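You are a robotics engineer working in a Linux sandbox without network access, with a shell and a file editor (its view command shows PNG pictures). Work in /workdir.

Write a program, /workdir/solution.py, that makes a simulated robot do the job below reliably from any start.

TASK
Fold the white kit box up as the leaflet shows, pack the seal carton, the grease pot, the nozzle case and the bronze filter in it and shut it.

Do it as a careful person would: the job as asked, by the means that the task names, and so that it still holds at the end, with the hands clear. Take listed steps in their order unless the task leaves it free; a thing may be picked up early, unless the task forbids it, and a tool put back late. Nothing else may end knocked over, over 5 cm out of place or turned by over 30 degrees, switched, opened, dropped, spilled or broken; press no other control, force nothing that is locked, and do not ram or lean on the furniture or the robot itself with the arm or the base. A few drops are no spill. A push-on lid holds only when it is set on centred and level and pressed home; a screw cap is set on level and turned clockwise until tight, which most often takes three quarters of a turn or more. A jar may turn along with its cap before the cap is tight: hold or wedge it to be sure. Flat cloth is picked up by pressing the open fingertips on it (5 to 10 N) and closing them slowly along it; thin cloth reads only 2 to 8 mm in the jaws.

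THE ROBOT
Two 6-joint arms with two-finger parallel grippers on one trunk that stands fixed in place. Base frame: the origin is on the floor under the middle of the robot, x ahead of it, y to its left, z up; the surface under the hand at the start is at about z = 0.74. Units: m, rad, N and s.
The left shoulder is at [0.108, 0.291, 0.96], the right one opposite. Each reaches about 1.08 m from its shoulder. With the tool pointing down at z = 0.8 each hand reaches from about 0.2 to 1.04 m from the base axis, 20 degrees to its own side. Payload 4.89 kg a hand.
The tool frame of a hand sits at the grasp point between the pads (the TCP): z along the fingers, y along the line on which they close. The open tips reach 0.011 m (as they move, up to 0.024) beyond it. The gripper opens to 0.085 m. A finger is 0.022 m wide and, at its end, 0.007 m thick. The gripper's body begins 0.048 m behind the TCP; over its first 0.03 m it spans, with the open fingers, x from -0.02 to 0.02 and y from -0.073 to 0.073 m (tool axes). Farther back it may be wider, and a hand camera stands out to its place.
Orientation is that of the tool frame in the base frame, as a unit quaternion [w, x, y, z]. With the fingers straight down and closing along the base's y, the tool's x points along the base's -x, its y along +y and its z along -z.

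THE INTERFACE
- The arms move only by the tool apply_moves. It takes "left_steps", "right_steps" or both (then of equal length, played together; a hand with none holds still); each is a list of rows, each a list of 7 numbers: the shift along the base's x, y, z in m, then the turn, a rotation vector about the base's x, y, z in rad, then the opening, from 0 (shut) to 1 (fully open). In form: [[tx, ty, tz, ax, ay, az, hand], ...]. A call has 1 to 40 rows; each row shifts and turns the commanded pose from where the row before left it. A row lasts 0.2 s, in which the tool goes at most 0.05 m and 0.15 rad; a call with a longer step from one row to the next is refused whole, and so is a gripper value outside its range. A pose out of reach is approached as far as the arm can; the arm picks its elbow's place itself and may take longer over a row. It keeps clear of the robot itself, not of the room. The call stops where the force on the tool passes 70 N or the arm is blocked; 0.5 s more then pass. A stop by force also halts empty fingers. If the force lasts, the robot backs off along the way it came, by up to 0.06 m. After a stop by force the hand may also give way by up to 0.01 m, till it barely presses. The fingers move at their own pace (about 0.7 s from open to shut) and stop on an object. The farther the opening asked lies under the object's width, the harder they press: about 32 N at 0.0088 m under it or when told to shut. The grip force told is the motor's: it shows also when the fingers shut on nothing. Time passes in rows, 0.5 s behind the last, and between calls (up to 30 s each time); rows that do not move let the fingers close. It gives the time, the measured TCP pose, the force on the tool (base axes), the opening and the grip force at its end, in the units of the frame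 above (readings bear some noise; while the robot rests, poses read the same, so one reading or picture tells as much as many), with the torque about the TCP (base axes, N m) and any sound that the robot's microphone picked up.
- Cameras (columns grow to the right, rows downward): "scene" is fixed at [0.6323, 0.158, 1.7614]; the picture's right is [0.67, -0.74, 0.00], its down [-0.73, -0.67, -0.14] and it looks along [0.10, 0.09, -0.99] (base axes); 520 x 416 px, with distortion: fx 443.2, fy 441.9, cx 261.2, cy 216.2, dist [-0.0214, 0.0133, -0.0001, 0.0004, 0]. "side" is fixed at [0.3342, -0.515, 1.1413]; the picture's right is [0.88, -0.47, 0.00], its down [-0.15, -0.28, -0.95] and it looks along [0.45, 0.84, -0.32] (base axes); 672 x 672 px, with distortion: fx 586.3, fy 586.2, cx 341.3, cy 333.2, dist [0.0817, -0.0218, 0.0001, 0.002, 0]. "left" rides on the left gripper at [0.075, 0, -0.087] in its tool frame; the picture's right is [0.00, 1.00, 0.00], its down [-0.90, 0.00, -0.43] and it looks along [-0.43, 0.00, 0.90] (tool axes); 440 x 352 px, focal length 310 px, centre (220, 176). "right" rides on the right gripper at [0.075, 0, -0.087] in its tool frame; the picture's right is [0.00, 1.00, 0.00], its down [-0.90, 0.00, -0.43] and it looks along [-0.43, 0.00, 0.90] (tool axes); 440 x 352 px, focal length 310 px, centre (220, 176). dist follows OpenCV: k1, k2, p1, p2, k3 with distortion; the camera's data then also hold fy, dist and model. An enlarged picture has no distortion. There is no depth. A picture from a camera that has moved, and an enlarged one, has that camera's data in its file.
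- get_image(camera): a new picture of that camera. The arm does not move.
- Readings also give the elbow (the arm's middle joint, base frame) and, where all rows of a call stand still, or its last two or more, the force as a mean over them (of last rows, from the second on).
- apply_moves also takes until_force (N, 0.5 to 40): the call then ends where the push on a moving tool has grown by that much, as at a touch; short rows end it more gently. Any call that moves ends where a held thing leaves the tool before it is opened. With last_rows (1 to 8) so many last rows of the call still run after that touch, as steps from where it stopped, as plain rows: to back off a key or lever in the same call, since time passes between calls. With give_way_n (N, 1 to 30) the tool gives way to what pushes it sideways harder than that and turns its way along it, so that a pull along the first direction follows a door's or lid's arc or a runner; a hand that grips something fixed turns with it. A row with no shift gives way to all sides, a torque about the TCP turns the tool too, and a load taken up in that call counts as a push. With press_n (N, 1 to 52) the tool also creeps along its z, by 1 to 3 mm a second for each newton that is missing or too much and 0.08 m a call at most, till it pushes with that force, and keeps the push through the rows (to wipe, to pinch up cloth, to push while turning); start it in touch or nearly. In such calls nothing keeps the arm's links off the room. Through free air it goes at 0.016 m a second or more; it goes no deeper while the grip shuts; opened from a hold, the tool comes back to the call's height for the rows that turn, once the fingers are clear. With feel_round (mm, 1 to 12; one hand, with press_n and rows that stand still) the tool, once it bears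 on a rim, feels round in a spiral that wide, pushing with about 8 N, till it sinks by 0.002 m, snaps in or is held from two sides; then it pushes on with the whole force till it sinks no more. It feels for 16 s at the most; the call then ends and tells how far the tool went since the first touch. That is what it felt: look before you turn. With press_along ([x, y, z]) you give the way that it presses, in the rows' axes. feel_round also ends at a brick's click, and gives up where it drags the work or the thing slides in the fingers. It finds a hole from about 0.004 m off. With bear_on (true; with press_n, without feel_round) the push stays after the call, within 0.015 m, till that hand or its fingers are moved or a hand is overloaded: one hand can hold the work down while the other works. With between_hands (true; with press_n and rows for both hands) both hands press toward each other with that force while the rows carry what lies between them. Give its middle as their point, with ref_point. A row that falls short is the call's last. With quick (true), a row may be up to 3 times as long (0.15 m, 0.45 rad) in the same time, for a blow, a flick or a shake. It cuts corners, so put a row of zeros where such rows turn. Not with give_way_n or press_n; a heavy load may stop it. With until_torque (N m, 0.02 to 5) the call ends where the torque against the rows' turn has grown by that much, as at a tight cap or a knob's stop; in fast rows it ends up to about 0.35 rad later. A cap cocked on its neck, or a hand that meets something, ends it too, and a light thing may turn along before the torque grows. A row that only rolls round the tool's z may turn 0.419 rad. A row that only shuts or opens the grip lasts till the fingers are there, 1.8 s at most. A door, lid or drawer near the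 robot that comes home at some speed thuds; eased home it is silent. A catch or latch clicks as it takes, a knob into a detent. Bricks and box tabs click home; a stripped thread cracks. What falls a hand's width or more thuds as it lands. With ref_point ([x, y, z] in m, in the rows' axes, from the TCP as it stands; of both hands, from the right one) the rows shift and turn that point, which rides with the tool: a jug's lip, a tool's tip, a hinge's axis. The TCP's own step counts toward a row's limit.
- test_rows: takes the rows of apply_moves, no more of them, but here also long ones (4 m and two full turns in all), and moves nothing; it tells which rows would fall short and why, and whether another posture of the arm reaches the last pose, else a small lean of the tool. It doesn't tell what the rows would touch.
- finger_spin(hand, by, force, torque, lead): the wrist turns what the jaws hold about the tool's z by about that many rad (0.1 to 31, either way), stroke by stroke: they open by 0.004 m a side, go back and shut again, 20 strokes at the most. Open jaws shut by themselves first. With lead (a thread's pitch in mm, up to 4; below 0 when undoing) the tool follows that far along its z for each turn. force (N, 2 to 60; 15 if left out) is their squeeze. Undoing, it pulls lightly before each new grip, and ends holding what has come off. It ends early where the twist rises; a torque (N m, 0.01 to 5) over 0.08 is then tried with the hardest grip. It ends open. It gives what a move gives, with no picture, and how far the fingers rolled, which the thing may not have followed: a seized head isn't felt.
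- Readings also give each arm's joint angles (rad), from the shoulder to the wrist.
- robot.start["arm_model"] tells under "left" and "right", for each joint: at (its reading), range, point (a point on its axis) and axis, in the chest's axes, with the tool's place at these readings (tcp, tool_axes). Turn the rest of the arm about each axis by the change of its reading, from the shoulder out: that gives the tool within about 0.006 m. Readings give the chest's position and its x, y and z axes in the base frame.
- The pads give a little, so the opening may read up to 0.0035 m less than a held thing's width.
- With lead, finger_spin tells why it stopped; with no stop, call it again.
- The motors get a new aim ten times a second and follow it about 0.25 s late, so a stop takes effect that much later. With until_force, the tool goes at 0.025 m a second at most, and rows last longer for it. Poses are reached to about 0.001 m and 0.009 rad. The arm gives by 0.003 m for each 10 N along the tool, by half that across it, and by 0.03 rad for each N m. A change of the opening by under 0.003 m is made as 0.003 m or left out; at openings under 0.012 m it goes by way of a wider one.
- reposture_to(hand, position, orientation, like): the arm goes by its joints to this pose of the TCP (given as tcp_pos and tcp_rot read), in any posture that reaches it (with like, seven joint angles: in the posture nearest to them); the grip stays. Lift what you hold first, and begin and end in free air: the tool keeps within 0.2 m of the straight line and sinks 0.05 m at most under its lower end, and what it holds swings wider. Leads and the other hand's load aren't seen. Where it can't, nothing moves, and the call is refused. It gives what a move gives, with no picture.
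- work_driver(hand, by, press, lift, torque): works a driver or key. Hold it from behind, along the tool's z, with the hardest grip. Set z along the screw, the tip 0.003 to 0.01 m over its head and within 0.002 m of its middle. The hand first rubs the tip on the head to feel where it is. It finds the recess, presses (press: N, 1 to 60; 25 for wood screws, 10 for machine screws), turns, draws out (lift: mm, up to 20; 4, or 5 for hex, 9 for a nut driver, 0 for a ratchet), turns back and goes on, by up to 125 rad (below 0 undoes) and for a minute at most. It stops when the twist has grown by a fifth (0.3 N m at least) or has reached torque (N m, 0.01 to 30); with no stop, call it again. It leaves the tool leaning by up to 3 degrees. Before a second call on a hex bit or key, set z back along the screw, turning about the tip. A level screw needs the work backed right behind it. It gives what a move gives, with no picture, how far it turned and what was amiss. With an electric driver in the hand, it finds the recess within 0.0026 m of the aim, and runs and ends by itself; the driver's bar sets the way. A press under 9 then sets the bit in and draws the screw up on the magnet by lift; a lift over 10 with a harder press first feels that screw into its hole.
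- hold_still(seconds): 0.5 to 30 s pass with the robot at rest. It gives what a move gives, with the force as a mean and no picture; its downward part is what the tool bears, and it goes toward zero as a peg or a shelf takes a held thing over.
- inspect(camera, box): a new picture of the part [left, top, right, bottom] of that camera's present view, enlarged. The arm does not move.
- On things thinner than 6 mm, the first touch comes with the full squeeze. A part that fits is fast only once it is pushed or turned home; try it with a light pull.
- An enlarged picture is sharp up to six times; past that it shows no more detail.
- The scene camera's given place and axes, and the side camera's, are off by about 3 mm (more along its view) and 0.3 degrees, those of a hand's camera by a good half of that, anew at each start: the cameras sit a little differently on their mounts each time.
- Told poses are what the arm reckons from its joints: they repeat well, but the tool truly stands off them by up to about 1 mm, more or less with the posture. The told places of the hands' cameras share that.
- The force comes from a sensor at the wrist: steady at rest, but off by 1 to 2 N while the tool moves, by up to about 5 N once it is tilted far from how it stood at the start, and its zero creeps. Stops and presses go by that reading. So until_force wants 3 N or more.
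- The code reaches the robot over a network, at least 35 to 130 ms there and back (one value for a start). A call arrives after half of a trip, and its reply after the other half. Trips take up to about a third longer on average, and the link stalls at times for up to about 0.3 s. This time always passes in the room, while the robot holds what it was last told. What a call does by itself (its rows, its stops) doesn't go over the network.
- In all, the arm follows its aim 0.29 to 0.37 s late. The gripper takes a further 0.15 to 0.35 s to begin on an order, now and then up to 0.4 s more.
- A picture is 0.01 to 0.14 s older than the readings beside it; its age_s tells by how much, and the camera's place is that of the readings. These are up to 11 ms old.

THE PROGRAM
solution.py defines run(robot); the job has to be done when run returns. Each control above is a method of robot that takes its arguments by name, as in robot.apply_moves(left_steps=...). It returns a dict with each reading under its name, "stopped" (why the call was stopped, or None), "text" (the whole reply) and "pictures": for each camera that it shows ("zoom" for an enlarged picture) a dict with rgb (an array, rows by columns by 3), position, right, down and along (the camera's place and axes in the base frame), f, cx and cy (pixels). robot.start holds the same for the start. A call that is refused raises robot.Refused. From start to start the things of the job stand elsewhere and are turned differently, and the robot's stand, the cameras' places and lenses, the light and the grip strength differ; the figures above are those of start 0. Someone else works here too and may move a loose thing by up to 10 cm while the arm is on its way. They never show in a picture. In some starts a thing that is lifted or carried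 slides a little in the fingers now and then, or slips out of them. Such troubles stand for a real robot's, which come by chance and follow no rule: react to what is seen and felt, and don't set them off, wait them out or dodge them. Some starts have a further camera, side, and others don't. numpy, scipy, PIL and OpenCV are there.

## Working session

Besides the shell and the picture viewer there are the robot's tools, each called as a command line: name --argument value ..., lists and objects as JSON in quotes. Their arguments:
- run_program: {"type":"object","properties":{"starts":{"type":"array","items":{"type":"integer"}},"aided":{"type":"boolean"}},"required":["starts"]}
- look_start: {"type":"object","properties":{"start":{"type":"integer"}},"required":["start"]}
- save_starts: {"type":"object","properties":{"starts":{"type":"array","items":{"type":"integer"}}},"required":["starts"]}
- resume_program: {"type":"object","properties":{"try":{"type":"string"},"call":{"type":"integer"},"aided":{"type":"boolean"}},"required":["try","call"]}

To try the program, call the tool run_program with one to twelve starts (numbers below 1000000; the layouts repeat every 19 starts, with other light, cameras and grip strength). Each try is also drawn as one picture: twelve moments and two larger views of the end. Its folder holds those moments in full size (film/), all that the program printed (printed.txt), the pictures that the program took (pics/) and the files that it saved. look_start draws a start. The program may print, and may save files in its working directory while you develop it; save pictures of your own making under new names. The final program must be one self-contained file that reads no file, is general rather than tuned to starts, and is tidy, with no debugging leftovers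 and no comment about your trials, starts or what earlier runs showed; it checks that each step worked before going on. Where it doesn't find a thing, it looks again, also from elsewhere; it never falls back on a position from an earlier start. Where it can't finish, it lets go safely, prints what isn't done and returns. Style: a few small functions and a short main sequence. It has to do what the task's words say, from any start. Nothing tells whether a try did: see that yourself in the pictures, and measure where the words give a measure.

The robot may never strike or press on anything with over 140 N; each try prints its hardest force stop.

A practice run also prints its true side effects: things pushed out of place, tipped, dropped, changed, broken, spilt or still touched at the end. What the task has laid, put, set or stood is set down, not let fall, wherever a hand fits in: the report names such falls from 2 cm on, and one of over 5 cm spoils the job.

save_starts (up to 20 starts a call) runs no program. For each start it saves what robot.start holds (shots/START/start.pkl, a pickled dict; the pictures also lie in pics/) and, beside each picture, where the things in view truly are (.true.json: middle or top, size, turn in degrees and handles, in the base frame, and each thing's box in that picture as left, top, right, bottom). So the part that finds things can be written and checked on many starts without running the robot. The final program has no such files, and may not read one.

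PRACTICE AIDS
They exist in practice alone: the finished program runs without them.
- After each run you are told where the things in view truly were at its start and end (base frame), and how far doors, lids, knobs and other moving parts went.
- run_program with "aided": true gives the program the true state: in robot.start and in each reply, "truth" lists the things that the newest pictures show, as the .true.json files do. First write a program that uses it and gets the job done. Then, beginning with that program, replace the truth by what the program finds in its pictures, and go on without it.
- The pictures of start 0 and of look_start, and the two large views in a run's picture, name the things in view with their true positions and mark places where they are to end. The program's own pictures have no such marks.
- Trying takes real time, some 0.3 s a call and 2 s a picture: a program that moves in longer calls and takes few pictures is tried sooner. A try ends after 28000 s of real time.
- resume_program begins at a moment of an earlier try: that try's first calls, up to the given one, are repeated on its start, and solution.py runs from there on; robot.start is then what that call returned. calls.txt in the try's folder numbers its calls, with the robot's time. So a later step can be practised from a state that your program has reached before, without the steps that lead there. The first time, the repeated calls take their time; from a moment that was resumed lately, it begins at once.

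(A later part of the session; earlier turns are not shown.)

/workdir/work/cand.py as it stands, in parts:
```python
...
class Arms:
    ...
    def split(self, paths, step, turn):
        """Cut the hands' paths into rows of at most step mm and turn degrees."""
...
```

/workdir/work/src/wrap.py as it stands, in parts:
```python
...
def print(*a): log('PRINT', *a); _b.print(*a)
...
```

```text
truly, at the start (base frame, m): white kit box middle [0.632, 0.184, 0.741], turned -74.0 degrees; seal carton middle [0.645, 0.409, 0.749], turned 7.0 degrees; white kit box inside top [0.634, 0.185, 0.743], turned -74.0 degrees; grease pot middle [0.538, 0.413, 0.75], turned 145.0 degrees; nozzle case middle [0.69, -0.025, 0.749], turned -8.0 degrees; bronze filter middle [0.48, 0.005, 0.751], turned -107.0 degrees; blue flush bottle middle [0.503, -0.074, 0.782], turned 22.0 degrees; green primer bottle middle [0.503, -0.132, 0.777], turned 22.0 degrees; yellow oil bottle middle [0.503, -0.19, 0.779], turned 22.0 degrees; white kit box right front ear middle [0.574, 0.055, 0.741], turned to -0.0 degrees (shut 90.0, open 0.0); black caddy middle [0.685, -0.19, 0.753], turned 0.0 degrees; purple threadlocker bottle middle [0.503, -0.248, 0.775], turned 22.0 degrees; white kit box right side middle [0.663, 0.081, 0.741], turned to 0.0 degrees (shut 90.0, open 0.0); white kit box inner wall middle [0.498, 0.145, 0.741], turned to 0.0 degrees (shut 90.0, open 0.0); white kit box wall top middle [0.522, 0.152, 0.741], turned to -0.0 degrees (shut 90.0, open 0.0); white kit box front wall middle [0.545, 0.159, 0.741], turned to -0.0 degrees (shut 90.0, open 0.0)
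truly, at the end (base frame, m): white kit box middle [0.533, 0.162, 0.741], turned -90.0 degrees; seal carton middle [0.515, 0.196, 0.752], turned 1.0 degrees; white kit box inside top [0.535, 0.162, 0.743], turned -90.0 degrees; grease pot middle [0.57, 0.198, 0.753], turned 144.0 degrees; nozzle case middle [0.52, 0.125, 0.752], turned 1.0 degrees; bronze filter middle [0.576, 0.125, 0.754], turned -106.0 degrees; yellow oil bottle middle [0.503, -0.19, 0.779], turned 22.0 degrees; purple threadlocker bottle middle [0.503, -0.248, 0.775], turned 22.0 degrees; green primer bottle middle [0.503, -0.132, 0.777], turned 22.0 degrees; red sealant bottle middle [0.503, -0.306, 0.775], turned 22.0 degrees; white kit box left lid wing middle [0.538, 0.243, 0.768], turned to 93.2 degrees (shut 90.0, open 0.0); white kit box left front ear middle [0.467, 0.222, 0.763], turned to 89.5 degrees (shut 90.0, open 0.0); white kit box left side middle [0.534, 0.249, 0.763], turned to 89.4 degrees (shut 90.0, open 0.0); blue flush bottle middle [0.503, -0.074, 0.782], turned 22.0 degrees; white kit box wall top middle [0.467, 0.162, 0.785], turned to 88.8 degrees (shut 90.0, open 0.0); white kit box lid flap middle [0.475, 0.162, 0.767], turned to 86.3 degrees (shut 90.0, open 0.0)
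truly, parts that move: white kit box right front ear turns from 90 (shut) to 0 (open) degrees: -0 at the start, -45.8 to 167.3 on the way, 89.5 at the end; white kit box right side turns from 90 (shut) to 0 (open) degrees: 0 at the start, 0 to 150.8 on the way, 89.8 at the end; white kit box inner wall turns from 90 (shut) to 0 (open) degrees: 0 at the start, 0 to 108.9 on the way, 90.2 at the end; white kit box wall top turns from 90 (shut) to 0 (open) degrees: -0 at the start, -0.4 to 95.9 on the way, 88.8 at the end; white kit box front wall turns from 90 (shut) to 0 (open) degrees: -0 at the start, -0.1 to 89.9 on the way, 89.3 at the end; white kit box left front ear turns from 90 (shut) to 0 (open) degrees: -0 at the start, -37.8 to 168.9 on the way, 89.5 at the end; white kit box left side turns from 90 (shut) to 0 (open) degrees: 0 at the start, 0 to 148.8 on the way, 89.4 at the end; white kit box left back ear turns from 90 (shut) to 0 (open) degrees: 0 at the start, -37.7 to 169 on the way, 89.3 at the end
Trouble (pack the parts): stopped in row 33 (left hand): the held thing left the tool; the commanded pose is now the measured one.
The box is folded, packed and shut.

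start 5026: the program ran to its end; ended at 1072 s after 434 calls; force stops 0; side effects: none; picture: runs/103_start5026/film.png
truly, at the start (base frame, m): white kit box middle [0.595, 0.221, 0.741], turned -111.0 degrees; seal carton middle [0.552, 0.472, 0.749], turned 57.0 degrees; white kit box inside top [0.597, 0.22, 0.743], turned -111.0 degrees; grease pot middle [0.425, 0.298, 0.75], turned -54.0 degrees; nozzle case middle [0.675, 0.017, 0.749], turned 176.0 degrees; bronze filter middle [0.473, 0.016, 0.751], turned -85.0 degrees; white kit box left front ear middle [0.548, 0.355, 0.741], turned to -0.0 degrees (shut 90.0, open 0.0); blue flush bottle middle [0.453, -0.074, 0.782], turned 22.0 degrees; white kit box right side middle [0.556, 0.12, 0.741], turned to 0.0 degrees (shut 90.0, open 0.0); white kit box right back ear middle [0.64, 0.088, 0.741], turned to 0.0 degrees (shut 90.0, open 0.0); white kit box inner wall middle [0.465, 0.272, 0.741], turned to 0.0 degrees (shut 90.0, open 0.0); white kit box wall top middle [0.487, 0.263, 0.741], turned to -0.0 degrees (shut 90.0, open 0.0); white kit box front wall middle [0.511, 0.254, 0.741], turned to -0.0 degrees (shut 90.0, open 0.0); green primer bottle middle [0.453, -0.132, 0.777], turned 22.0 degrees; white kit box right front ear middle [0.47, 0.154, 0.741], turned to -0.0 degrees (shut 90.0, open 0.0); white kit box left side middle [0.634, 0.322, 0.741], turned to 0.0 degrees (shut 90.0, open 0.0)
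truly, at the end (base frame, m): white kit box middle [0.497, 0.163, 0.741], turned -90.0 degrees; seal carton middle [0.475, 0.197, 0.752], turned 0.0 degrees; white kit box inside top [0.498, 0.163, 0.743], turned -90.0 degrees; grease pot middle [0.533, 0.198, 0.753], turned -24.0 degrees; nozzle case middle [0.484, 0.125, 0.752], turned 180.0 degrees; bronze filter middle [0.539, 0.127, 0.754], turned -56.0 degrees; yellow oil bottle middle [0.453, -0.19, 0.779], turned 22.0 degrees; purple threadlocker bottle middle [0.453, -0.248, 0.775], turned 22.0 degrees; green primer bottle middle [0.453, -0.132, 0.777], turned 22.0 degrees; red sealant bottle middle [0.453, -0.306, 0.775], turned 22.0 degrees; white kit box left lid wing middle [0.501, 0.244, 0.769], turned to 93.6 degrees (shut 90.0, open 0.0); white kit box left side middle [0.497, 0.25, 0.763], turned to 89.1 degrees (shut 90.0, open 0.0); blue flush bottle middle [0.453, -0.074, 0.782], turned 22.0 degrees; white kit box left front ear middle [0.431, 0.223, 0.763], turned to 89.5 degrees (shut 90.0, open 0.0); black caddy middle [0.635, -0.19, 0.753], turned 0.0 degrees; white kit box wall top middle [0.431, 0.163, 0.785], turned to 89.1 degrees (shut 90.0, open 0.0)
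truly, parts that move: white kit box left front ear turns from 90 (shut) to 0 (open) degrees: -0 at the start, -30.2 to 169.1 on the way, 89.5 at the end; white kit box right side turns from 90 (shut) to 0 (open) degrees: 0 at the start, 0 to 149.7 on the way, 89.6 at the end; white kit box right back ear turns from 90 (shut) to 0 (open) degrees: 0 at the start, -41.6 to 166.4 on the way, 89.3 at the end; white kit box inner wall turns from 90 (shut) to 0 (open) degrees: 0 at the start, -0.1 to 108.1 on the way, 89.9 at the end; white kit box wall top turns from 90 (shut) to 0 (open) degrees: -0 at the start, -0.4 to 98 on the way, 89.1 at the end; white kit box front wall turns from 90 (shut) to 0 (open) degrees: -0 at the start, -0.1 to 89.9 on the way, 89.3 at the end; white kit box right front ear turns from 90 (shut) to 0 (open) degrees: -0 at the start, -41.7 to 166 on the way, 89.5 at the end; white kit box left side turns from 90 (shut) to 0 (open) degrees: 0 at the start, 0 to 147.1 on the way, 89.1 at the end
The box is folded, packed and shut.

start 5027: the program ran to its end; ended at 1098 s after 461 calls; force stops 0; side effects: none; picture: runs/103_start5027/film.png
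truly, at the start (base frame, m): white kit box middle [0.597, 0.115, 0.741], turned -112.0 degrees; seal carton middle [0.728, 0.293, 0.749], turned -79.0 degrees; white kit box inside top [0.598, 0.114, 0.743], turned -112.0 degrees; grease pot middle [0.54, 0.336, 0.75], turned 171.0 degrees; nozzle case middle [0.592, -0.083, 0.749], turned 5.0 degrees; bronze filter middle [0.717, -0.048, 0.754], turned -162.0 degrees; blue flush bottle middle [0.503, -0.124, 0.782], turned 22.0 degrees; green primer bottle middle [0.503, -0.182, 0.777], turned 22.0 degrees; white kit box right side middle [0.557, 0.014, 0.741], turned to 0.0 degrees (shut 90.0, open 0.0); white kit box right back ear middle [0.64, -0.019, 0.742], turned to 0.0 degrees (shut 90.0, open 0.0); yellow oil bottle middle [0.503, -0.24, 0.779], turned 22.0 degrees; white kit box right front ear middle [0.47, 0.049, 0.741], turned to -0.0 degrees (shut 90.0, open 0.0); white kit box left front ear middle [0.55, 0.25, 0.741], turned to -0.0 degrees (shut 90.0, open 0.0); black caddy middle [0.685, -0.24, 0.753], turned 0.0 degrees; white kit box right lid wing middle [0.727, -0.042, 0.741], turned to -0.0 degrees (shut 90.0, open 0.0); purple threadlocker bottle middle [0.503, -0.298, 0.775], turned 22.0 degrees
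truly, at the end (base frame, m): white kit box middle [0.533, 0.165, 0.741], turned -91.0 degrees; seal carton middle [0.511, 0.202, 0.752], turned 179.0 degrees; white kit box inside top [0.534, 0.165, 0.743], turned -91.0 degrees; grease pot middle [0.567, 0.2, 0.753], turned 170.0 degrees; nozzle case middle [0.514, 0.129, 0.752], turned 180.0 degrees; bronze filter middle [0.57, 0.129, 0.754], turned -163.0 degrees; yellow oil bottle middle [0.503, -0.24, 0.779], turned 22.0 degrees; green primer bottle middle [0.503, -0.182, 0.777], turned 22.0 degrees; purple threadlocker bottle middle [0.503, -0.298, 0.775], turned 22.0 degrees; blue flush bottle middle [0.503, -0.124, 0.782], turned 22.0 degrees; white kit box left lid wing middle [0.538, 0.246, 0.768], turned to 93.1 degrees (shut 90.0, open 0.0); white kit box left front ear middle [0.468, 0.226, 0.763], turned to 89.5 degrees (shut 90.0, open 0.0); white kit box left side middle [0.534, 0.252, 0.763], turned to 89.6 degrees (shut 90.0, open 0.0); red sealant bottle middle [0.503, -0.356, 0.775], turned 22.0 degrees; white kit box wall top middle [0.467, 0.166, 0.785], turned to 89.5 degrees (shut 90.0, open 0.0); white kit box lid flap middle [0.475, 0.166, 0.767], turned to 86.4 degrees (shut 90.0, open 0.0)
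truly, parts that move: white kit box right side turns from 90 (shut) to 0 (open) degrees: 0 at the start, 0 to 147 on the way, 89.1 at the end; white kit box right back ear turns from 90 (shut) to 0 (open) degrees: 0 at the start, -29.8 to 167.4 on the way, 89.3 at the end; white kit box right front ear turns from 90 (shut) to 0 (open) degrees: -0 at the start, -29.8 to 167 on the way, 89.5 at the end; white kit box left front ear turns from 90 (shut) to 0 (open) degrees: -0 at the start, -39.1 to 170.6 on the way, 89.5 at the end; white kit box right lid wing turns from 90 (shut) to 0 (open) degrees: -0 at the start, -0 to 172 on the way, 94.8 at the end; white kit box inner wall turns from 90 (shut) to 0 (open) degrees: -0 at the start, -0.1 to 109.1 on the way, 89.5 at the end; white kit box wall top turns from 90 (shut) to 0 (open) degrees: -0 at the start, -0.3 to 97.4 on the way, 89.5 at the end; white kit box front wall turns from 90 (shut) to 0 (open) degrees: -0 at the start, -0.1 to 89.9 on the way, 89.3 at the end
Trouble (pack the parts): stopped in row 17 (left hand): the held thing left the tool; the commanded pose is now the measured one.
The box is folded, packed and shut.

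start 5028: the program ran to its end; ended at 1154 s after 470 calls; force stops 0; side effects: none; picture: runs/103_start5028/film.png
truly, at the start (base frame, m): white kit box middle [0.605, 0.115, 0.742], turned -83.0 degrees; seal carton middle [0.507, 0.319, 0.749], turned -40.0 degrees; white kit box inside top [0.607, 0.115, 0.743], turned -83.0 degrees; grease pot middle [0.563, 0.433, 0.75], turned 145.0 degrees; nozzle case middle [0.623, -0.034, 0.749], turned 20.0 degrees; bronze filter middle [0.437, 0.051, 0.753], turned -130.0 degrees; white kit box right side middle [0.618, 0.008, 0.742], turned to 0.0 degrees (shut 90.0, open 0.0); black caddy middle [0.635, -0.19, 0.753], turned 0.0 degrees; white kit box right back ear middle [0.708, 0.019, 0.741], turned to 0.0 degrees (shut 90.0, open 0.0); blue flush bottle middle [0.453, -0.074, 0.782], turned 22.0 degrees; white kit box right front ear middle [0.526, -0.003, 0.742], turned to -0.0 degrees (shut 90.0, open 0.0); green primer bottle middle [0.453, -0.132, 0.777], turned 22.0 degrees; yellow oil bottle middle [0.453, -0.19, 0.779], turned 22.0 degrees; white kit box right lid wing middle [0.795, 0.039, 0.741], turned to 0.0 degrees (shut 90.0, open 0.0); white kit box back wall middle [0.696, 0.126, 0.741], turned to 0.0 degrees (shut 90.0, open 0.0); white kit box left side middle [0.593, 0.223, 0.742], turned to -0.0 degrees (shut 90.0, open 0.0)
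truly, at the end (base frame, m): white kit box middle [0.496, 0.163, 0.741], turned -90.0 degrees; seal carton middle [0.478, 0.199, 0.752], turned 0.0 degrees; white kit box inside top [0.497, 0.163, 0.743], turned -90.0 degrees; grease pot middle [0.533, 0.198, 0.753], turned 160.0 degrees; nozzle case middle [0.484, 0.126, 0.752], turned -180.0 degrees; bronze filter middle [0.538, 0.127, 0.754], turned -84.0 degrees; yellow oil bottle middle [0.453, -0.19, 0.779], turned 22.0 degrees; purple threadlocker bottle middle [0.453, -0.248, 0.775], turned 22.0 degrees; green primer bottle middle [0.453, -0.132, 0.777], turned 22.0 degrees; red sealant bottle middle [0.453, -0.306, 0.775], turned 22.0 degrees; white kit box left lid wing middle [0.5, 0.244, 0.769], turned to 93.4 degrees (shut 90.0, open 0.0); white kit box left side middle [0.496, 0.25, 0.763], turned to 89.7 degrees (shut 90.0, open 0.0); blue flush bottle middle [0.453, -0.074, 0.782], turned 22.0 degrees; white kit box left front ear middle [0.43, 0.223, 0.763], turned to 89.5 degrees (shut 90.0, open 0.0); black caddy middle [0.635, -0.19, 0.753], turned 0.0 degrees; white kit box wall top middle [0.43, 0.163, 0.784], turned to 91.3 degrees (shut 90.0, open 0.0)
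truly, parts that move: white kit box right side turns from 90 (shut) to 0 (open) degrees: 0 at the start, 0 to 150.2 on the way, 89.7 at the end; white kit box right back ear turns from 90 (shut) to 0 (open) degrees: 0 at the start, -43.6 to 167.8 on the way, 89.3 at the end; white kit box right front ear turns from 90 (shut) to 0 (open) degrees: -0 at the start, -43.6 to 167.9 on the way, 89.5 at the end; white kit box right lid wing turns from 90 (shut) to 0 (open) degrees: 0 at the start, 0 to 172 on the way, 94.9 at the end; white kit box back wall turns from 90 (shut) to 0 (open) degrees: 0 at the start, -0.2 to 90.6 on the way, 87 at the end; white kit box left side turns from 90 (shut) to 0 (open) degrees: -0 at the start, -0.1 to 149.7 on the way, 89.7 at the end; white kit box left front ear turns from 90 (shut) to 0 (open) degrees: -0 at the start, -41.7 to 167.7 on the way, 89.5 at the end; white kit box wall top turns from 90 (shut) to 0 (open) degrees: -0 at the start, -0 to 97 on the way, 91.3 at the end
Trouble (fold the left ears in): the box does not look as it should.
The box is folded, packed and shut.

start 5030: the program ran to its end; ended at 1029 s after 434 calls; force stops 0; side effects: none; picture: runs/103_start5030/film.png
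truly, at the start (base frame, m): white kit box middle [0.707, 0.187, 0.741], turned -93.0 degrees; seal carton middle [0.729, 0.395, 0.749], turned 36.0 degrees; white kit box inside top [0.709, 0.187, 0.743], turned -93.0 degrees; grease pot middle [0.558, 0.447, 0.75], turned -159.0 degrees; nozzle case middle [0.54, 0.001, 0.749], turned -64.0 degrees; bronze filter middle [0.595, -0.074, 0.751], turned -8.0 degrees; blue flush bottle middle [0.553, -0.124, 0.782], turned 22.0 degrees; green primer bottle middle [0.553, -0.182, 0.777], turned 22.0 degrees; yellow oil bottle middle [0.553, -0.24, 0.779], turned 22.0 degrees; white kit box right front ear middle [0.608, 0.085, 0.741], turned to -0.0 degrees (shut 90.0, open 0.0); purple threadlocker bottle middle [0.553, -0.298, 0.775], turned 22.0 degrees; black caddy middle [0.735, -0.24, 0.753], turned 0.0 degrees; white kit box right side middle [0.701, 0.079, 0.741], turned to 0.0 degrees (shut 90.0, open 0.0); red sealant bottle middle [0.553, -0.356, 0.775], turned 22.0 degrees; white kit box inner wall middle [0.567, 0.195, 0.741], turned to 0.0 degrees (shut 90.0, open 0.0); white kit box wall top middle [0.592, 0.194, 0.741], turned to -0.0 degrees (shut 90.0, open 0.0)
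truly, at the end (base frame, m): white kit box middle [0.586, 0.166, 0.741], turned -91.0 degrees; seal carton middle [0.562, 0.2, 0.752], turned 0.0 degrees; white kit box inside top [0.587, 0.166, 0.743], turned -91.0 degrees; grease pot middle [0.619, 0.201, 0.753], turned 155.0 degrees; nozzle case middle [0.569, 0.127, 0.752], turned 179.0 degrees; bronze filter middle [0.623, 0.128, 0.754], turned -27.0 degrees; yellow oil bottle middle [0.553, -0.24, 0.779], turned 22.0 degrees; green primer bottle middle [0.553, -0.182, 0.777], turned 22.0 degrees; purple threadlocker bottle middle [0.553, -0.298, 0.775], turned 22.0 degrees; blue flush bottle middle [0.553, -0.124, 0.782], turned 22.0 degrees; white kit box left front ear middle [0.521, 0.226, 0.763], turned to 89.5 degrees (shut 90.0, open 0.0); red sealant bottle middle [0.553, -0.356, 0.775], turned 22.0 degrees; white kit box left side middle [0.587, 0.252, 0.763], turned to 89.6 degrees (shut 90.0, open 0.0); white kit box left lid wing middle [0.591, 0.247, 0.768], turned to 93.9 degrees (shut 90.0, open 0.0); white kit box wall top middle [0.52, 0.167, 0.785], turned to 89.5 degrees (shut 90.0, open 0.0); white kit box front wall middle [0.516, 0.167, 0.763], turned to 89.3 degrees (shut 90.0, open 0.0)
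truly, parts that move: white kit box right front ear turns from 90 (shut) to 0 (open) degrees: -0 at the start, -28 to 169.5 on the way, 89.5 at the end; white kit box right side turns from 90 (shut) to 0 (open) degrees: 0 at the start, 0 to 146.6 on the way, 89.1 at the end; white kit box inner wall turns from 90 (shut) to 0 (open) degrees: 0 at the start, -0.2 to 108 on the way, 89.6 at the end; white kit box wall top turns from 90 (shut) to 0 (open) degrees: -0 at the start, -0.6 to 96.8 on the way, 89.5 at the end; white kit box left front ear turns from 90 (shut) to 0 (open) degrees: -0 at the start, -41.3 to 167.9 on the way, 89.5 at the end; white kit box front wall turns from 90 (shut) to 0 (open) degrees: -0 at the start, -0.1 to 89.9 on the way, 89.3 at the end; white kit box left side turns from 90 (shut) to 0 (open) degrees: 0 at the start, 0 to 149.7 on the way, 89.6 at the end; white kit box left back ear turns from 90 (shut) to 0 (open) degrees: 0 at the start, -41.3 to 167.5 on the way, 89.3 at the end
Trouble (set the parts aside): stopped in row 5 (left hand): the held thing left the tool; the commanded pose is now the measured one.
The box is folded, packed and shut.

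start 5049: the program ran to its end; ended at 1036 s after 431 calls; force stops 0; side effects: none; picture: runs/103_start5049/film.png
truly, at the start (base frame, m): white kit box middle [0.707, 0.187, 0.741], turned -93.0 degrees; seal carton middle [0.729, 0.395, 0.749], turned 36.0 degrees; white kit box inside top [0.709, 0.187, 0.743], turned -93.0 degrees; grease pot middle [0.558, 0.447, 0.75], turned -159.0 degrees; nozzle case middle [0.54, 0.001, 0.749], turned -64.0 degrees; bronze filter middle [0.595, -0.074, 0.751], turned -8.0 degrees; blue flush bottle middle [0.553, -0.124, 0.782], turned 22.0 degrees; green primer bottle middle [0.553, -0.182, 0.777], turned 22.0 degrees; yellow oil bottle middle [0.553, -0.24, 0.779], turned 22.0 degrees; black caddy middle [0.735, -0.24, 0.753], turned 0.0 degrees; white kit box right front ear middle [0.608, 0.085, 0.741], turned to -0.0 degrees (shut 90.0, open 0.0); white kit box right side middle [0.701, 0.079, 0.741], turned to 0.0 degrees (shut 90.0, open 0.0); white kit box left front ear middle [0.621, 0.3, 0.741], turned to -0.0 degrees (shut 90.0, open 0.0); purple threadlocker bottle middle [0.553, -0.298, 0.775], turned 22.0 degrees; white kit box right back ear middle [0.791, 0.074, 0.741], turned to 0.0 degrees (shut 90.0, open 0.0); white kit box inner wall middle [0.567, 0.195, 0.741], turned to 0.0 degrees (shut 90.0, open 0.0)
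truly, at the end (base frame, m): white kit box middle [0.583, 0.164, 0.741], turned -89.0 degrees; seal carton middle [0.562, 0.201, 0.752], turned 1.0 degrees; white kit box inside top [0.584, 0.164, 0.743], turned -89.0 degrees; grease pot middle [0.617, 0.201, 0.753], turned 159.0 degrees; nozzle case middle [0.57, 0.127, 0.752], turned -178.0 degrees; bronze filter middle [0.624, 0.128, 0.754], turned -22.0 degrees; yellow oil bottle middle [0.553, -0.24, 0.779], turned 22.0 degrees; green primer bottle middle [0.553, -0.182, 0.777], turned 22.0 degrees; purple threadlocker bottle middle [0.553, -0.298, 0.775], turned 22.0 degrees; blue flush bottle middle [0.553, -0.124, 0.782], turned 22.0 degrees; white kit box left front ear middle [0.516, 0.222, 0.763], turned to 89.5 degrees (shut 90.0, open 0.0); red sealant bottle middle [0.553, -0.356, 0.775], turned 22.0 degrees; white kit box left lid wing middle [0.586, 0.245, 0.769], turned to 92.4 degrees (shut 90.0, open 0.0); white kit box left side middle [0.581, 0.25, 0.763], turned to 89.9 degrees (shut 90.0, open 0.0); white kit box wall top middle [0.517, 0.163, 0.785], turned to 89.4 degrees (shut 90.0, open 0.0); white kit box lid flap middle [0.525, 0.163, 0.768], turned to 86.6 degrees (shut 90.0, open 0.0)
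truly, parts that move: white kit box right front ear turns from 90 (shut) to 0 (open) degrees: -0 at the start, -30.1 to 170 on the way, 89.5 at the end; white kit box right side turns from 90 (shut) to 0 (open) degrees: 0 at the start, 0 to 147 on the way, 89.1 at the end; white kit box left front ear turns from 90 (shut) to 0 (open) degrees: -0 at the start, -48.5 to 169.3 on the way, 89.5 at the end; white kit box right back ear turns from 90 (shut) to 0 (open) degrees: 0 at the start, -30 to 169.8 on the way, 89.3 at the end; white kit box inner wall turns from 90 (shut) to 0 (open) degrees: 0 at the start, 0 to 109.3 on the way, 89.6 at the end; white kit box wall top turns from 90 (shut) to 0 (open) degrees: -0 at the start, -0.3 to 97.1 on the way, 89.4 at the end; white kit box front wall turns from 90 (shut) to 0 (open) degrees: -0 at the start, -0.1 to 89.9 on the way, 89.3 at the end; white kit box left side turns from 90 (shut) to 0 (open) degrees: 0 at the start, 0 to 151.5 on the way, 89.9 at the end
Trouble (set the parts aside): stopped in row 5 (left hand): the held thing left the tool; the commanded pose is now the measured one.
The box is folded, packed and shut.
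```

```bash
cd /workdir; cmp solution.py work/snap/final_6.py && echo same; ls -d runs/103_*; ls runs/103_5020* runs/103_5020*/film 2>/dev/null | head -50; cat work/t_mont.py
```

```text
same
runs/103_start4023
runs/103_start5020
runs/103_start5021
runs/103_start5022
runs/103_start5023
runs/103_start5024
runs/103_start5025
runs/103_start5026
runs/103_start5027
runs/103_start5028
runs/103_start5030
runs/103_start5049
import sys
from PIL import Image, ImageDraw
run=sys.argv[1]; names=sys.argv[2:]
ims=[Image.open(f"/workdir/runs/{run}/pics/{n}.png").convert("RGB").resize((440,352)) for n in names]
W=3; H=(len(ims)+W-1)//W
m=Image.new("RGB",(440*W,352*H))
for i,(im,n) in enumerate(zip(ims,names)):
    ImageDraw.Draw(im).text((3,3),n,fill=(255,0,0)); m.paste(im,(440*(i%W),352*(i//W)))
m.save("/workdir/work/v.png")
```

```bash
cd /workdir; ls runs/103_start5020 runs/103_start5020/film; ls runs/103_start5020/pics | tail -8; tail -15 runs/103_start5020/printed.txt
```

```text
runs/103_start5020:
calls.txt
film
film.png
pics
printed.txt
solution.py

runs/103_start5020/film:
00_0s.png
01_43s.png
02_81s.png
03_119s.png
04_173s.png
05_248s.png
06_353s.png
07_498s.png
08_693s.png
09_815s.png
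10_959s.png
11_1071s.png
482_left.json
482_left.png
484_left.json
484_left.png
486_left.json
486_left.png
506_left.json
506_left.png
The box is folded, packed and shut.
```

```bash
cd /workdir; cat > work/t_end.py <<'E'
import glob
from PIL import Image, ImageDraw
runs=sorted(glob.glob('/workdir/runs/103_*'))
ims=[Image.open(sorted(glob.glob(r+'/film/*.png'))[-1]).convert('RGB') for r in runs]
print(ims[0].size)
w,h=ims[0].size
s=520/w; w2,h2=520,int(h*s)
m=Image.new('RGB',(w2*3,h2*4))
for i,(im,r) in enumerate(zip(ims,runs)):
    im=im.resize((w2,h2)); ImageDraw.Draw(im).text((3,3),r.split('/')[-1],fill=(255,0,0)); m.paste(im,(w2*(i%3),h2*(i//3)))
m.save('/workdir/work/v.png')
E
python3 work/t_end.py; for r in runs/103_*; do echo "== $r"; cat $r/printed.txt; done
```

```text
(640, 400)
== runs/103_start4023
The box is folded, packed and shut.
== runs/103_start5020
The box is folded, packed and shut.
== runs/103_start5021
The box is folded, packed and shut.
== runs/103_start5022
The box is folded, packed and shut.
== runs/103_start5023
Trouble (set the parts aside): the grease pot is not held squarely.
The box is folded, packed and shut.
== runs/103_start5024
The box is folded, packed and shut.
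== runs/103_start5025
Trouble (pack the parts): stopped in row 33 (left hand): the held thing left the tool; the commanded pose is now the measured one.
The box is folded, packed and shut.
== runs/103_start5026
The box is folded, packed and shut.
== runs/103_start5027
Trouble (pack the parts): stopped in row 17 (left hand): the held thing left the tool; the commanded pose is now the measured one.
The box is folded, packed and shut.
== runs/103_start5028
Trouble (fold the left ears in): the box does not look as it should.
The box is folded, packed and shut.
== runs/103_start5030
Trouble (set the parts aside): stopped in row 5 (left hand): the held thing left the tool; the commanded pose is now the measured one.
The box is folded, packed and shut.
== runs/103_start5049
Trouble (set the parts aside): stopped in row 5 (left hand): the held thing left the tool; the commanded pose is now the measured one.
The box is folded, packed and shut.
```

View /workdir/work/v.png

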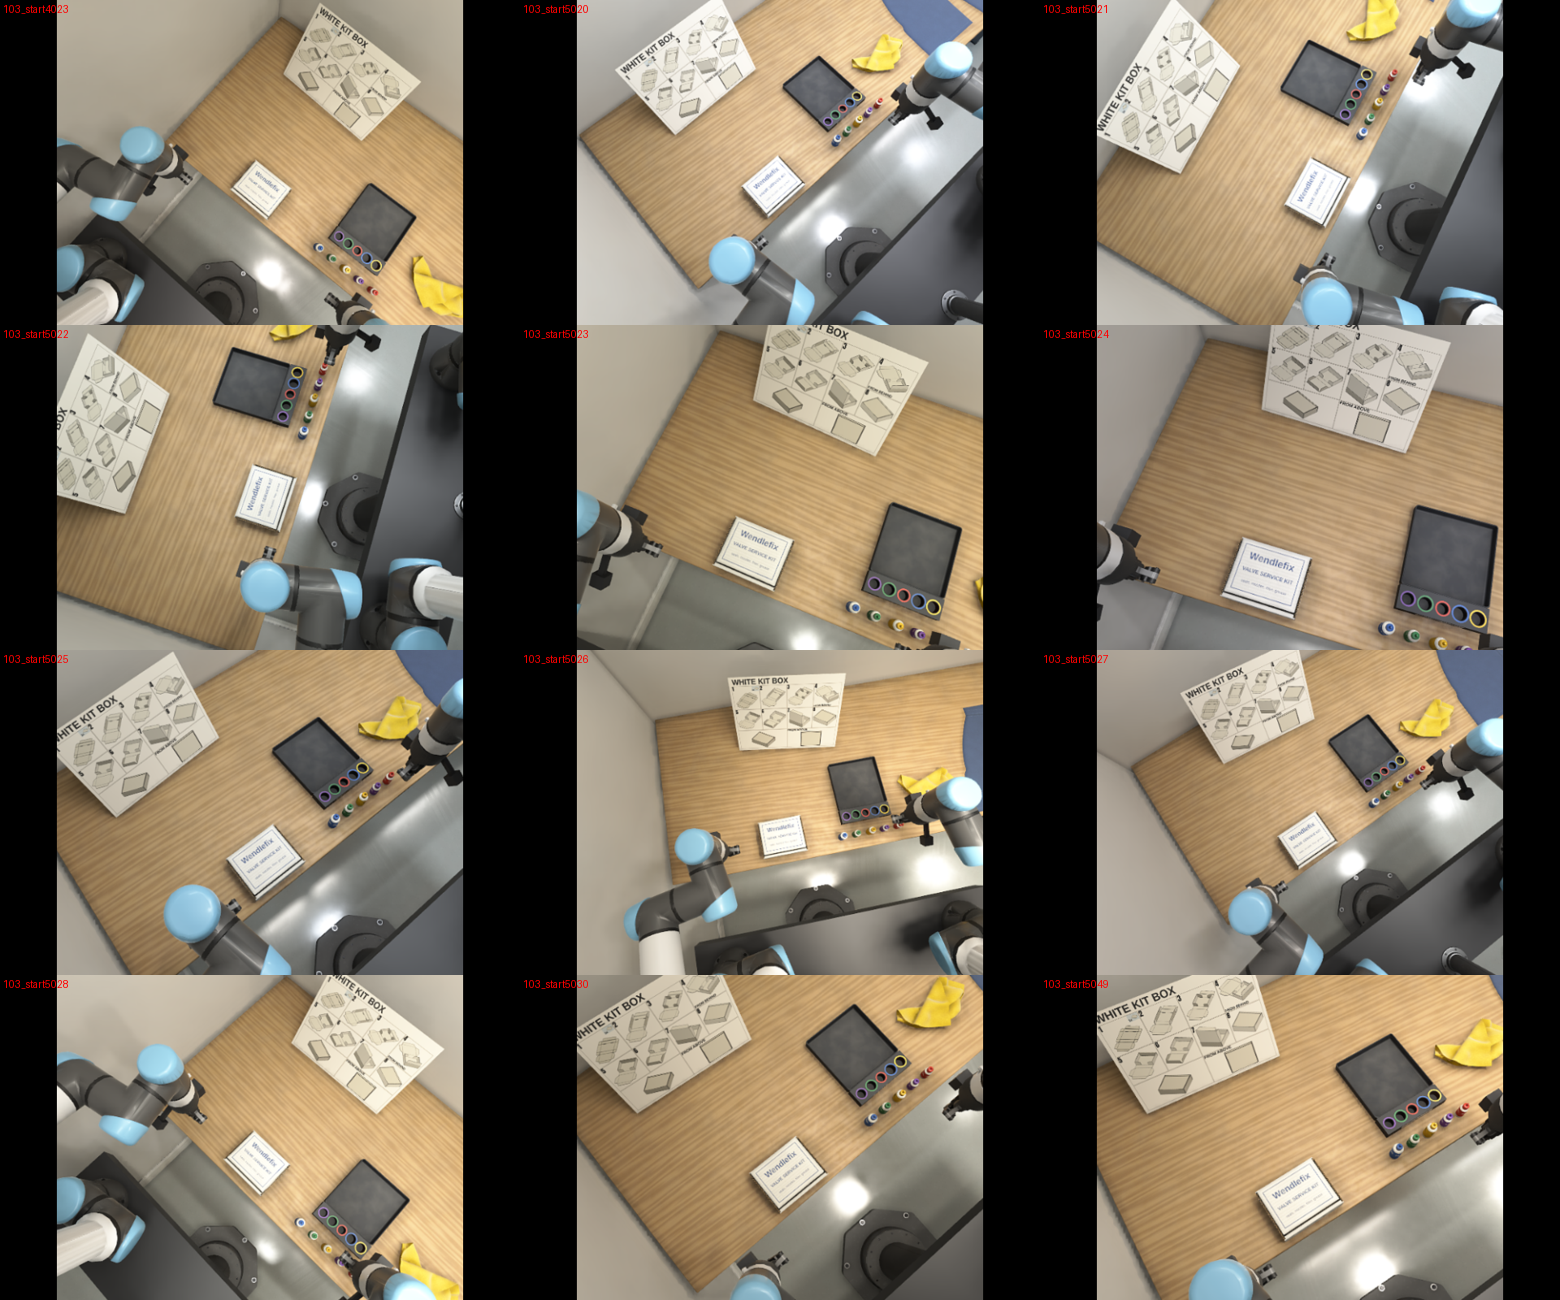

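```bash
cd /workdir; cat > work/t_end2.py <<'E'
import glob
from PIL import Image, ImageDraw
runs=sorted(glob.glob('/workdir/runs/103_*'))
m=Image.new('RGB',(440*3,352*4))
for i,r in enumerate(runs):
    p=sorted(glob.glob(r+'/pics/*_left.png'))[-1]
    im=Image.open(p).convert('RGB').resize((440,352)); ImageDraw.Draw(im).text((3,3),r.split('/')[-1]+' '+p.split('/')[-1],fill=(255,0,0)); m.paste(im,(440*(i%3),352*(i//3)))
m.save('/workdir/work/v.png')
E
python3 work/t_end2.py; grep -nE "open\(|np\.load|pickle|truth|imwrite|\.save\(|start [0-9]|trial|earlier run|TODO|debug" solution.py | head; python3 -m py_compile solution.py && echo compiled; for r in runs/103_*; do cmp -s $r/solution.py solution.py || echo "differs $r"; done; sed -n 1,30p solution.py; tail -50 solution.py
```

```text
compiled
"""Fold the kit box up, pack the four parts in it and shut it.

Lengths are in mm, angles in degrees and forces in N. The box's frame lies on the table under the
middle of its base, with x toward the lid and y to the left.
"""
import re
from collections import namedtuple
from contextlib import suppress

import cv2
import numpy as np
from scipy.ndimage import map_coordinates
from scipy.optimize import least_squares
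from scipy.spatial.transform import Rotation

HANDS = ("left", "right")
SIGN = {"left": 1, "right": -1}
OTHER = {"left": "right", "right": "left"}
HIGH = 120  # fingertips at this height clear the bottles and the box's walls
WOOD = np.float32([190, 155, 108])  # pictures are balanced so that the table has this colour
CHART_X, CHART_Y = np.arange(250, 1150, 2.0), np.arange(-350, 700, 2.0)  # the area that is searched

# shows_at: the height of the part's colour; berth: its place in the box
Part = namedtuple("Part", "name colour length width bore shows_at berth")
PARTS = [Part("nozzle case", "orange", 62, 26, 0, 9, (-10, -38)),
         Part("bronze filter", "bronze", 29, 29, 17, 21, (42, -38)),
         Part("seal carton", "green", 56, 40, 0, 9, (-14, 34)),
         Part("grease pot", "blue", 38, 38, 0, 17, (39, 34))]


    arms.move({"left": on_crease(9, 12)}, step=2, turn=1)
    arms.move({"right": [before(-80, 62), before(-100, 120)]}, step=20)
    arms.move({"left": on_crease(3, 12)}, step=2, turn=1)
    arms.move({"right": [box.tip(-35, -10, z, 180, 30, 10) for z in (100, 70)]})
    arms.move({"right": box.tip(-35, -10, 52, 180, 30, 10)}, step=3)
    arms.move({"left": [raised(arms.aim["left"], 14), box.tip(100, 20, 140, 180, 0, -10)]}, step=10)
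    job.angles.update({"lid": 90, "tuck": 90})
    lift(job, "right")


# ---------------------------------------------------------------- the job

def achieve(job, what, done, act, *args, tries=4):
    """Look, and act until what is seen shows the step done."""
    for tries_left in range(tries, -1, -1):
        try:
            if done(job, *args):
                return
            if tries_left:
                act(job, *args)
        except Setback as trouble:
            print(f"Trouble ({what}): {trouble}.")
            with suppress(Setback):
                let_go(job)
    raise Setback(what)


def run(robot):
    job = Job(robot)
    try:
        achieve(job, "find the table", table_known, feel_table)
        achieve(job, "set the parts aside", parts_aside, set_a_part_aside, tries=9)
        achieve(job, "slide the blank into place", blank_in_place, slide_blank, tries=10)
        achieve(job, "calibrate the camera", calibrated, calibrate)
        for hand in ("right", "left"):
            achieve(job, f"fold the {hand} side up", side_up, fold_side, hand)
        for hand in ("right", "left"):
            achieve(job, f"fold the {hand} ears in", ears_in, fold_ears, hand)
        achieve(job, "lock the front wall", front_locked, fold_front_wall)
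        for hand in ("right", "left"):
            achieve(job, f"fold the {hand} wing up", wing_up, fold_wing, hand)
        achieve(job, "fold the tuck up", tuck_up, fold_tuck)
        achieve(job, "raise the lid", lid_up, raise_lid)
        achieve(job, "pack the parts", parts_packed, pack_a_part, tries=12)
        achieve(job, "shut the lid", lid_shut, shut_lid)
        print("The box is folded, packed and shut.")
    except Setback as trouble:
        print(f"Not done: {trouble}, and all that follows it.")
    with suppress(Setback):
        job.arms.travel(job.rest())
```

View /workdir/work/v.png

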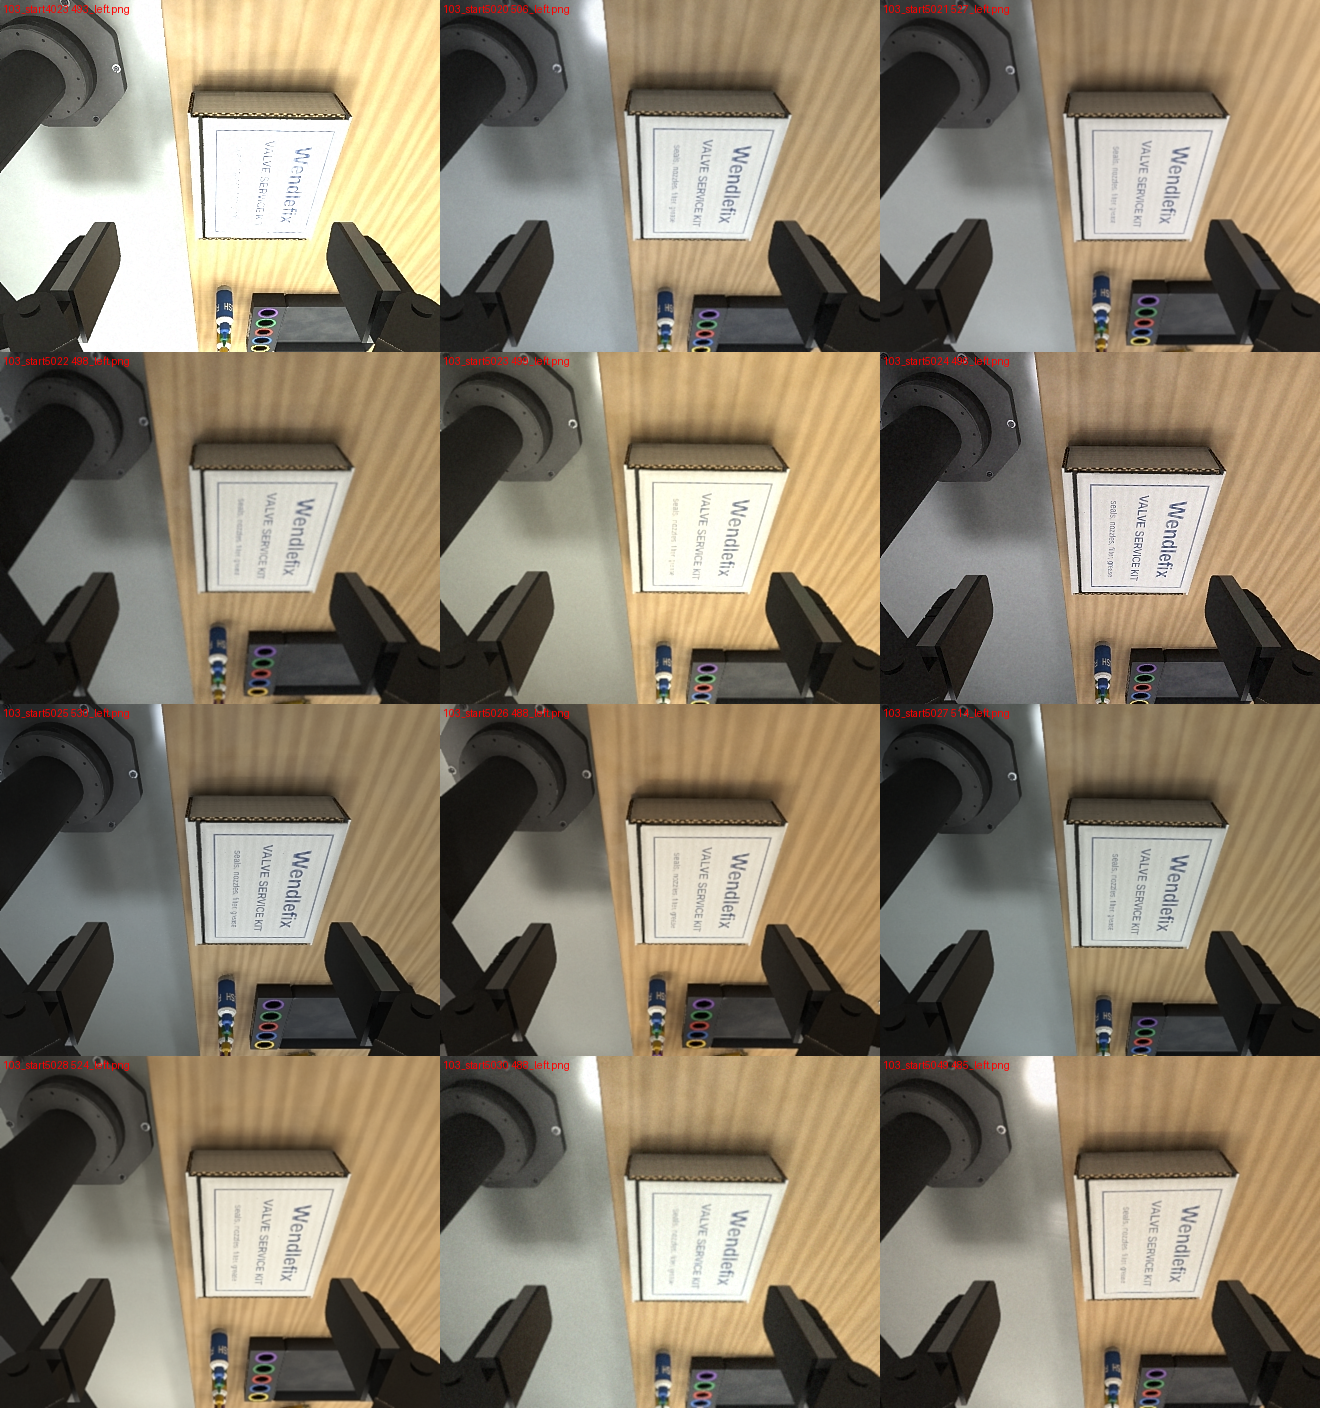

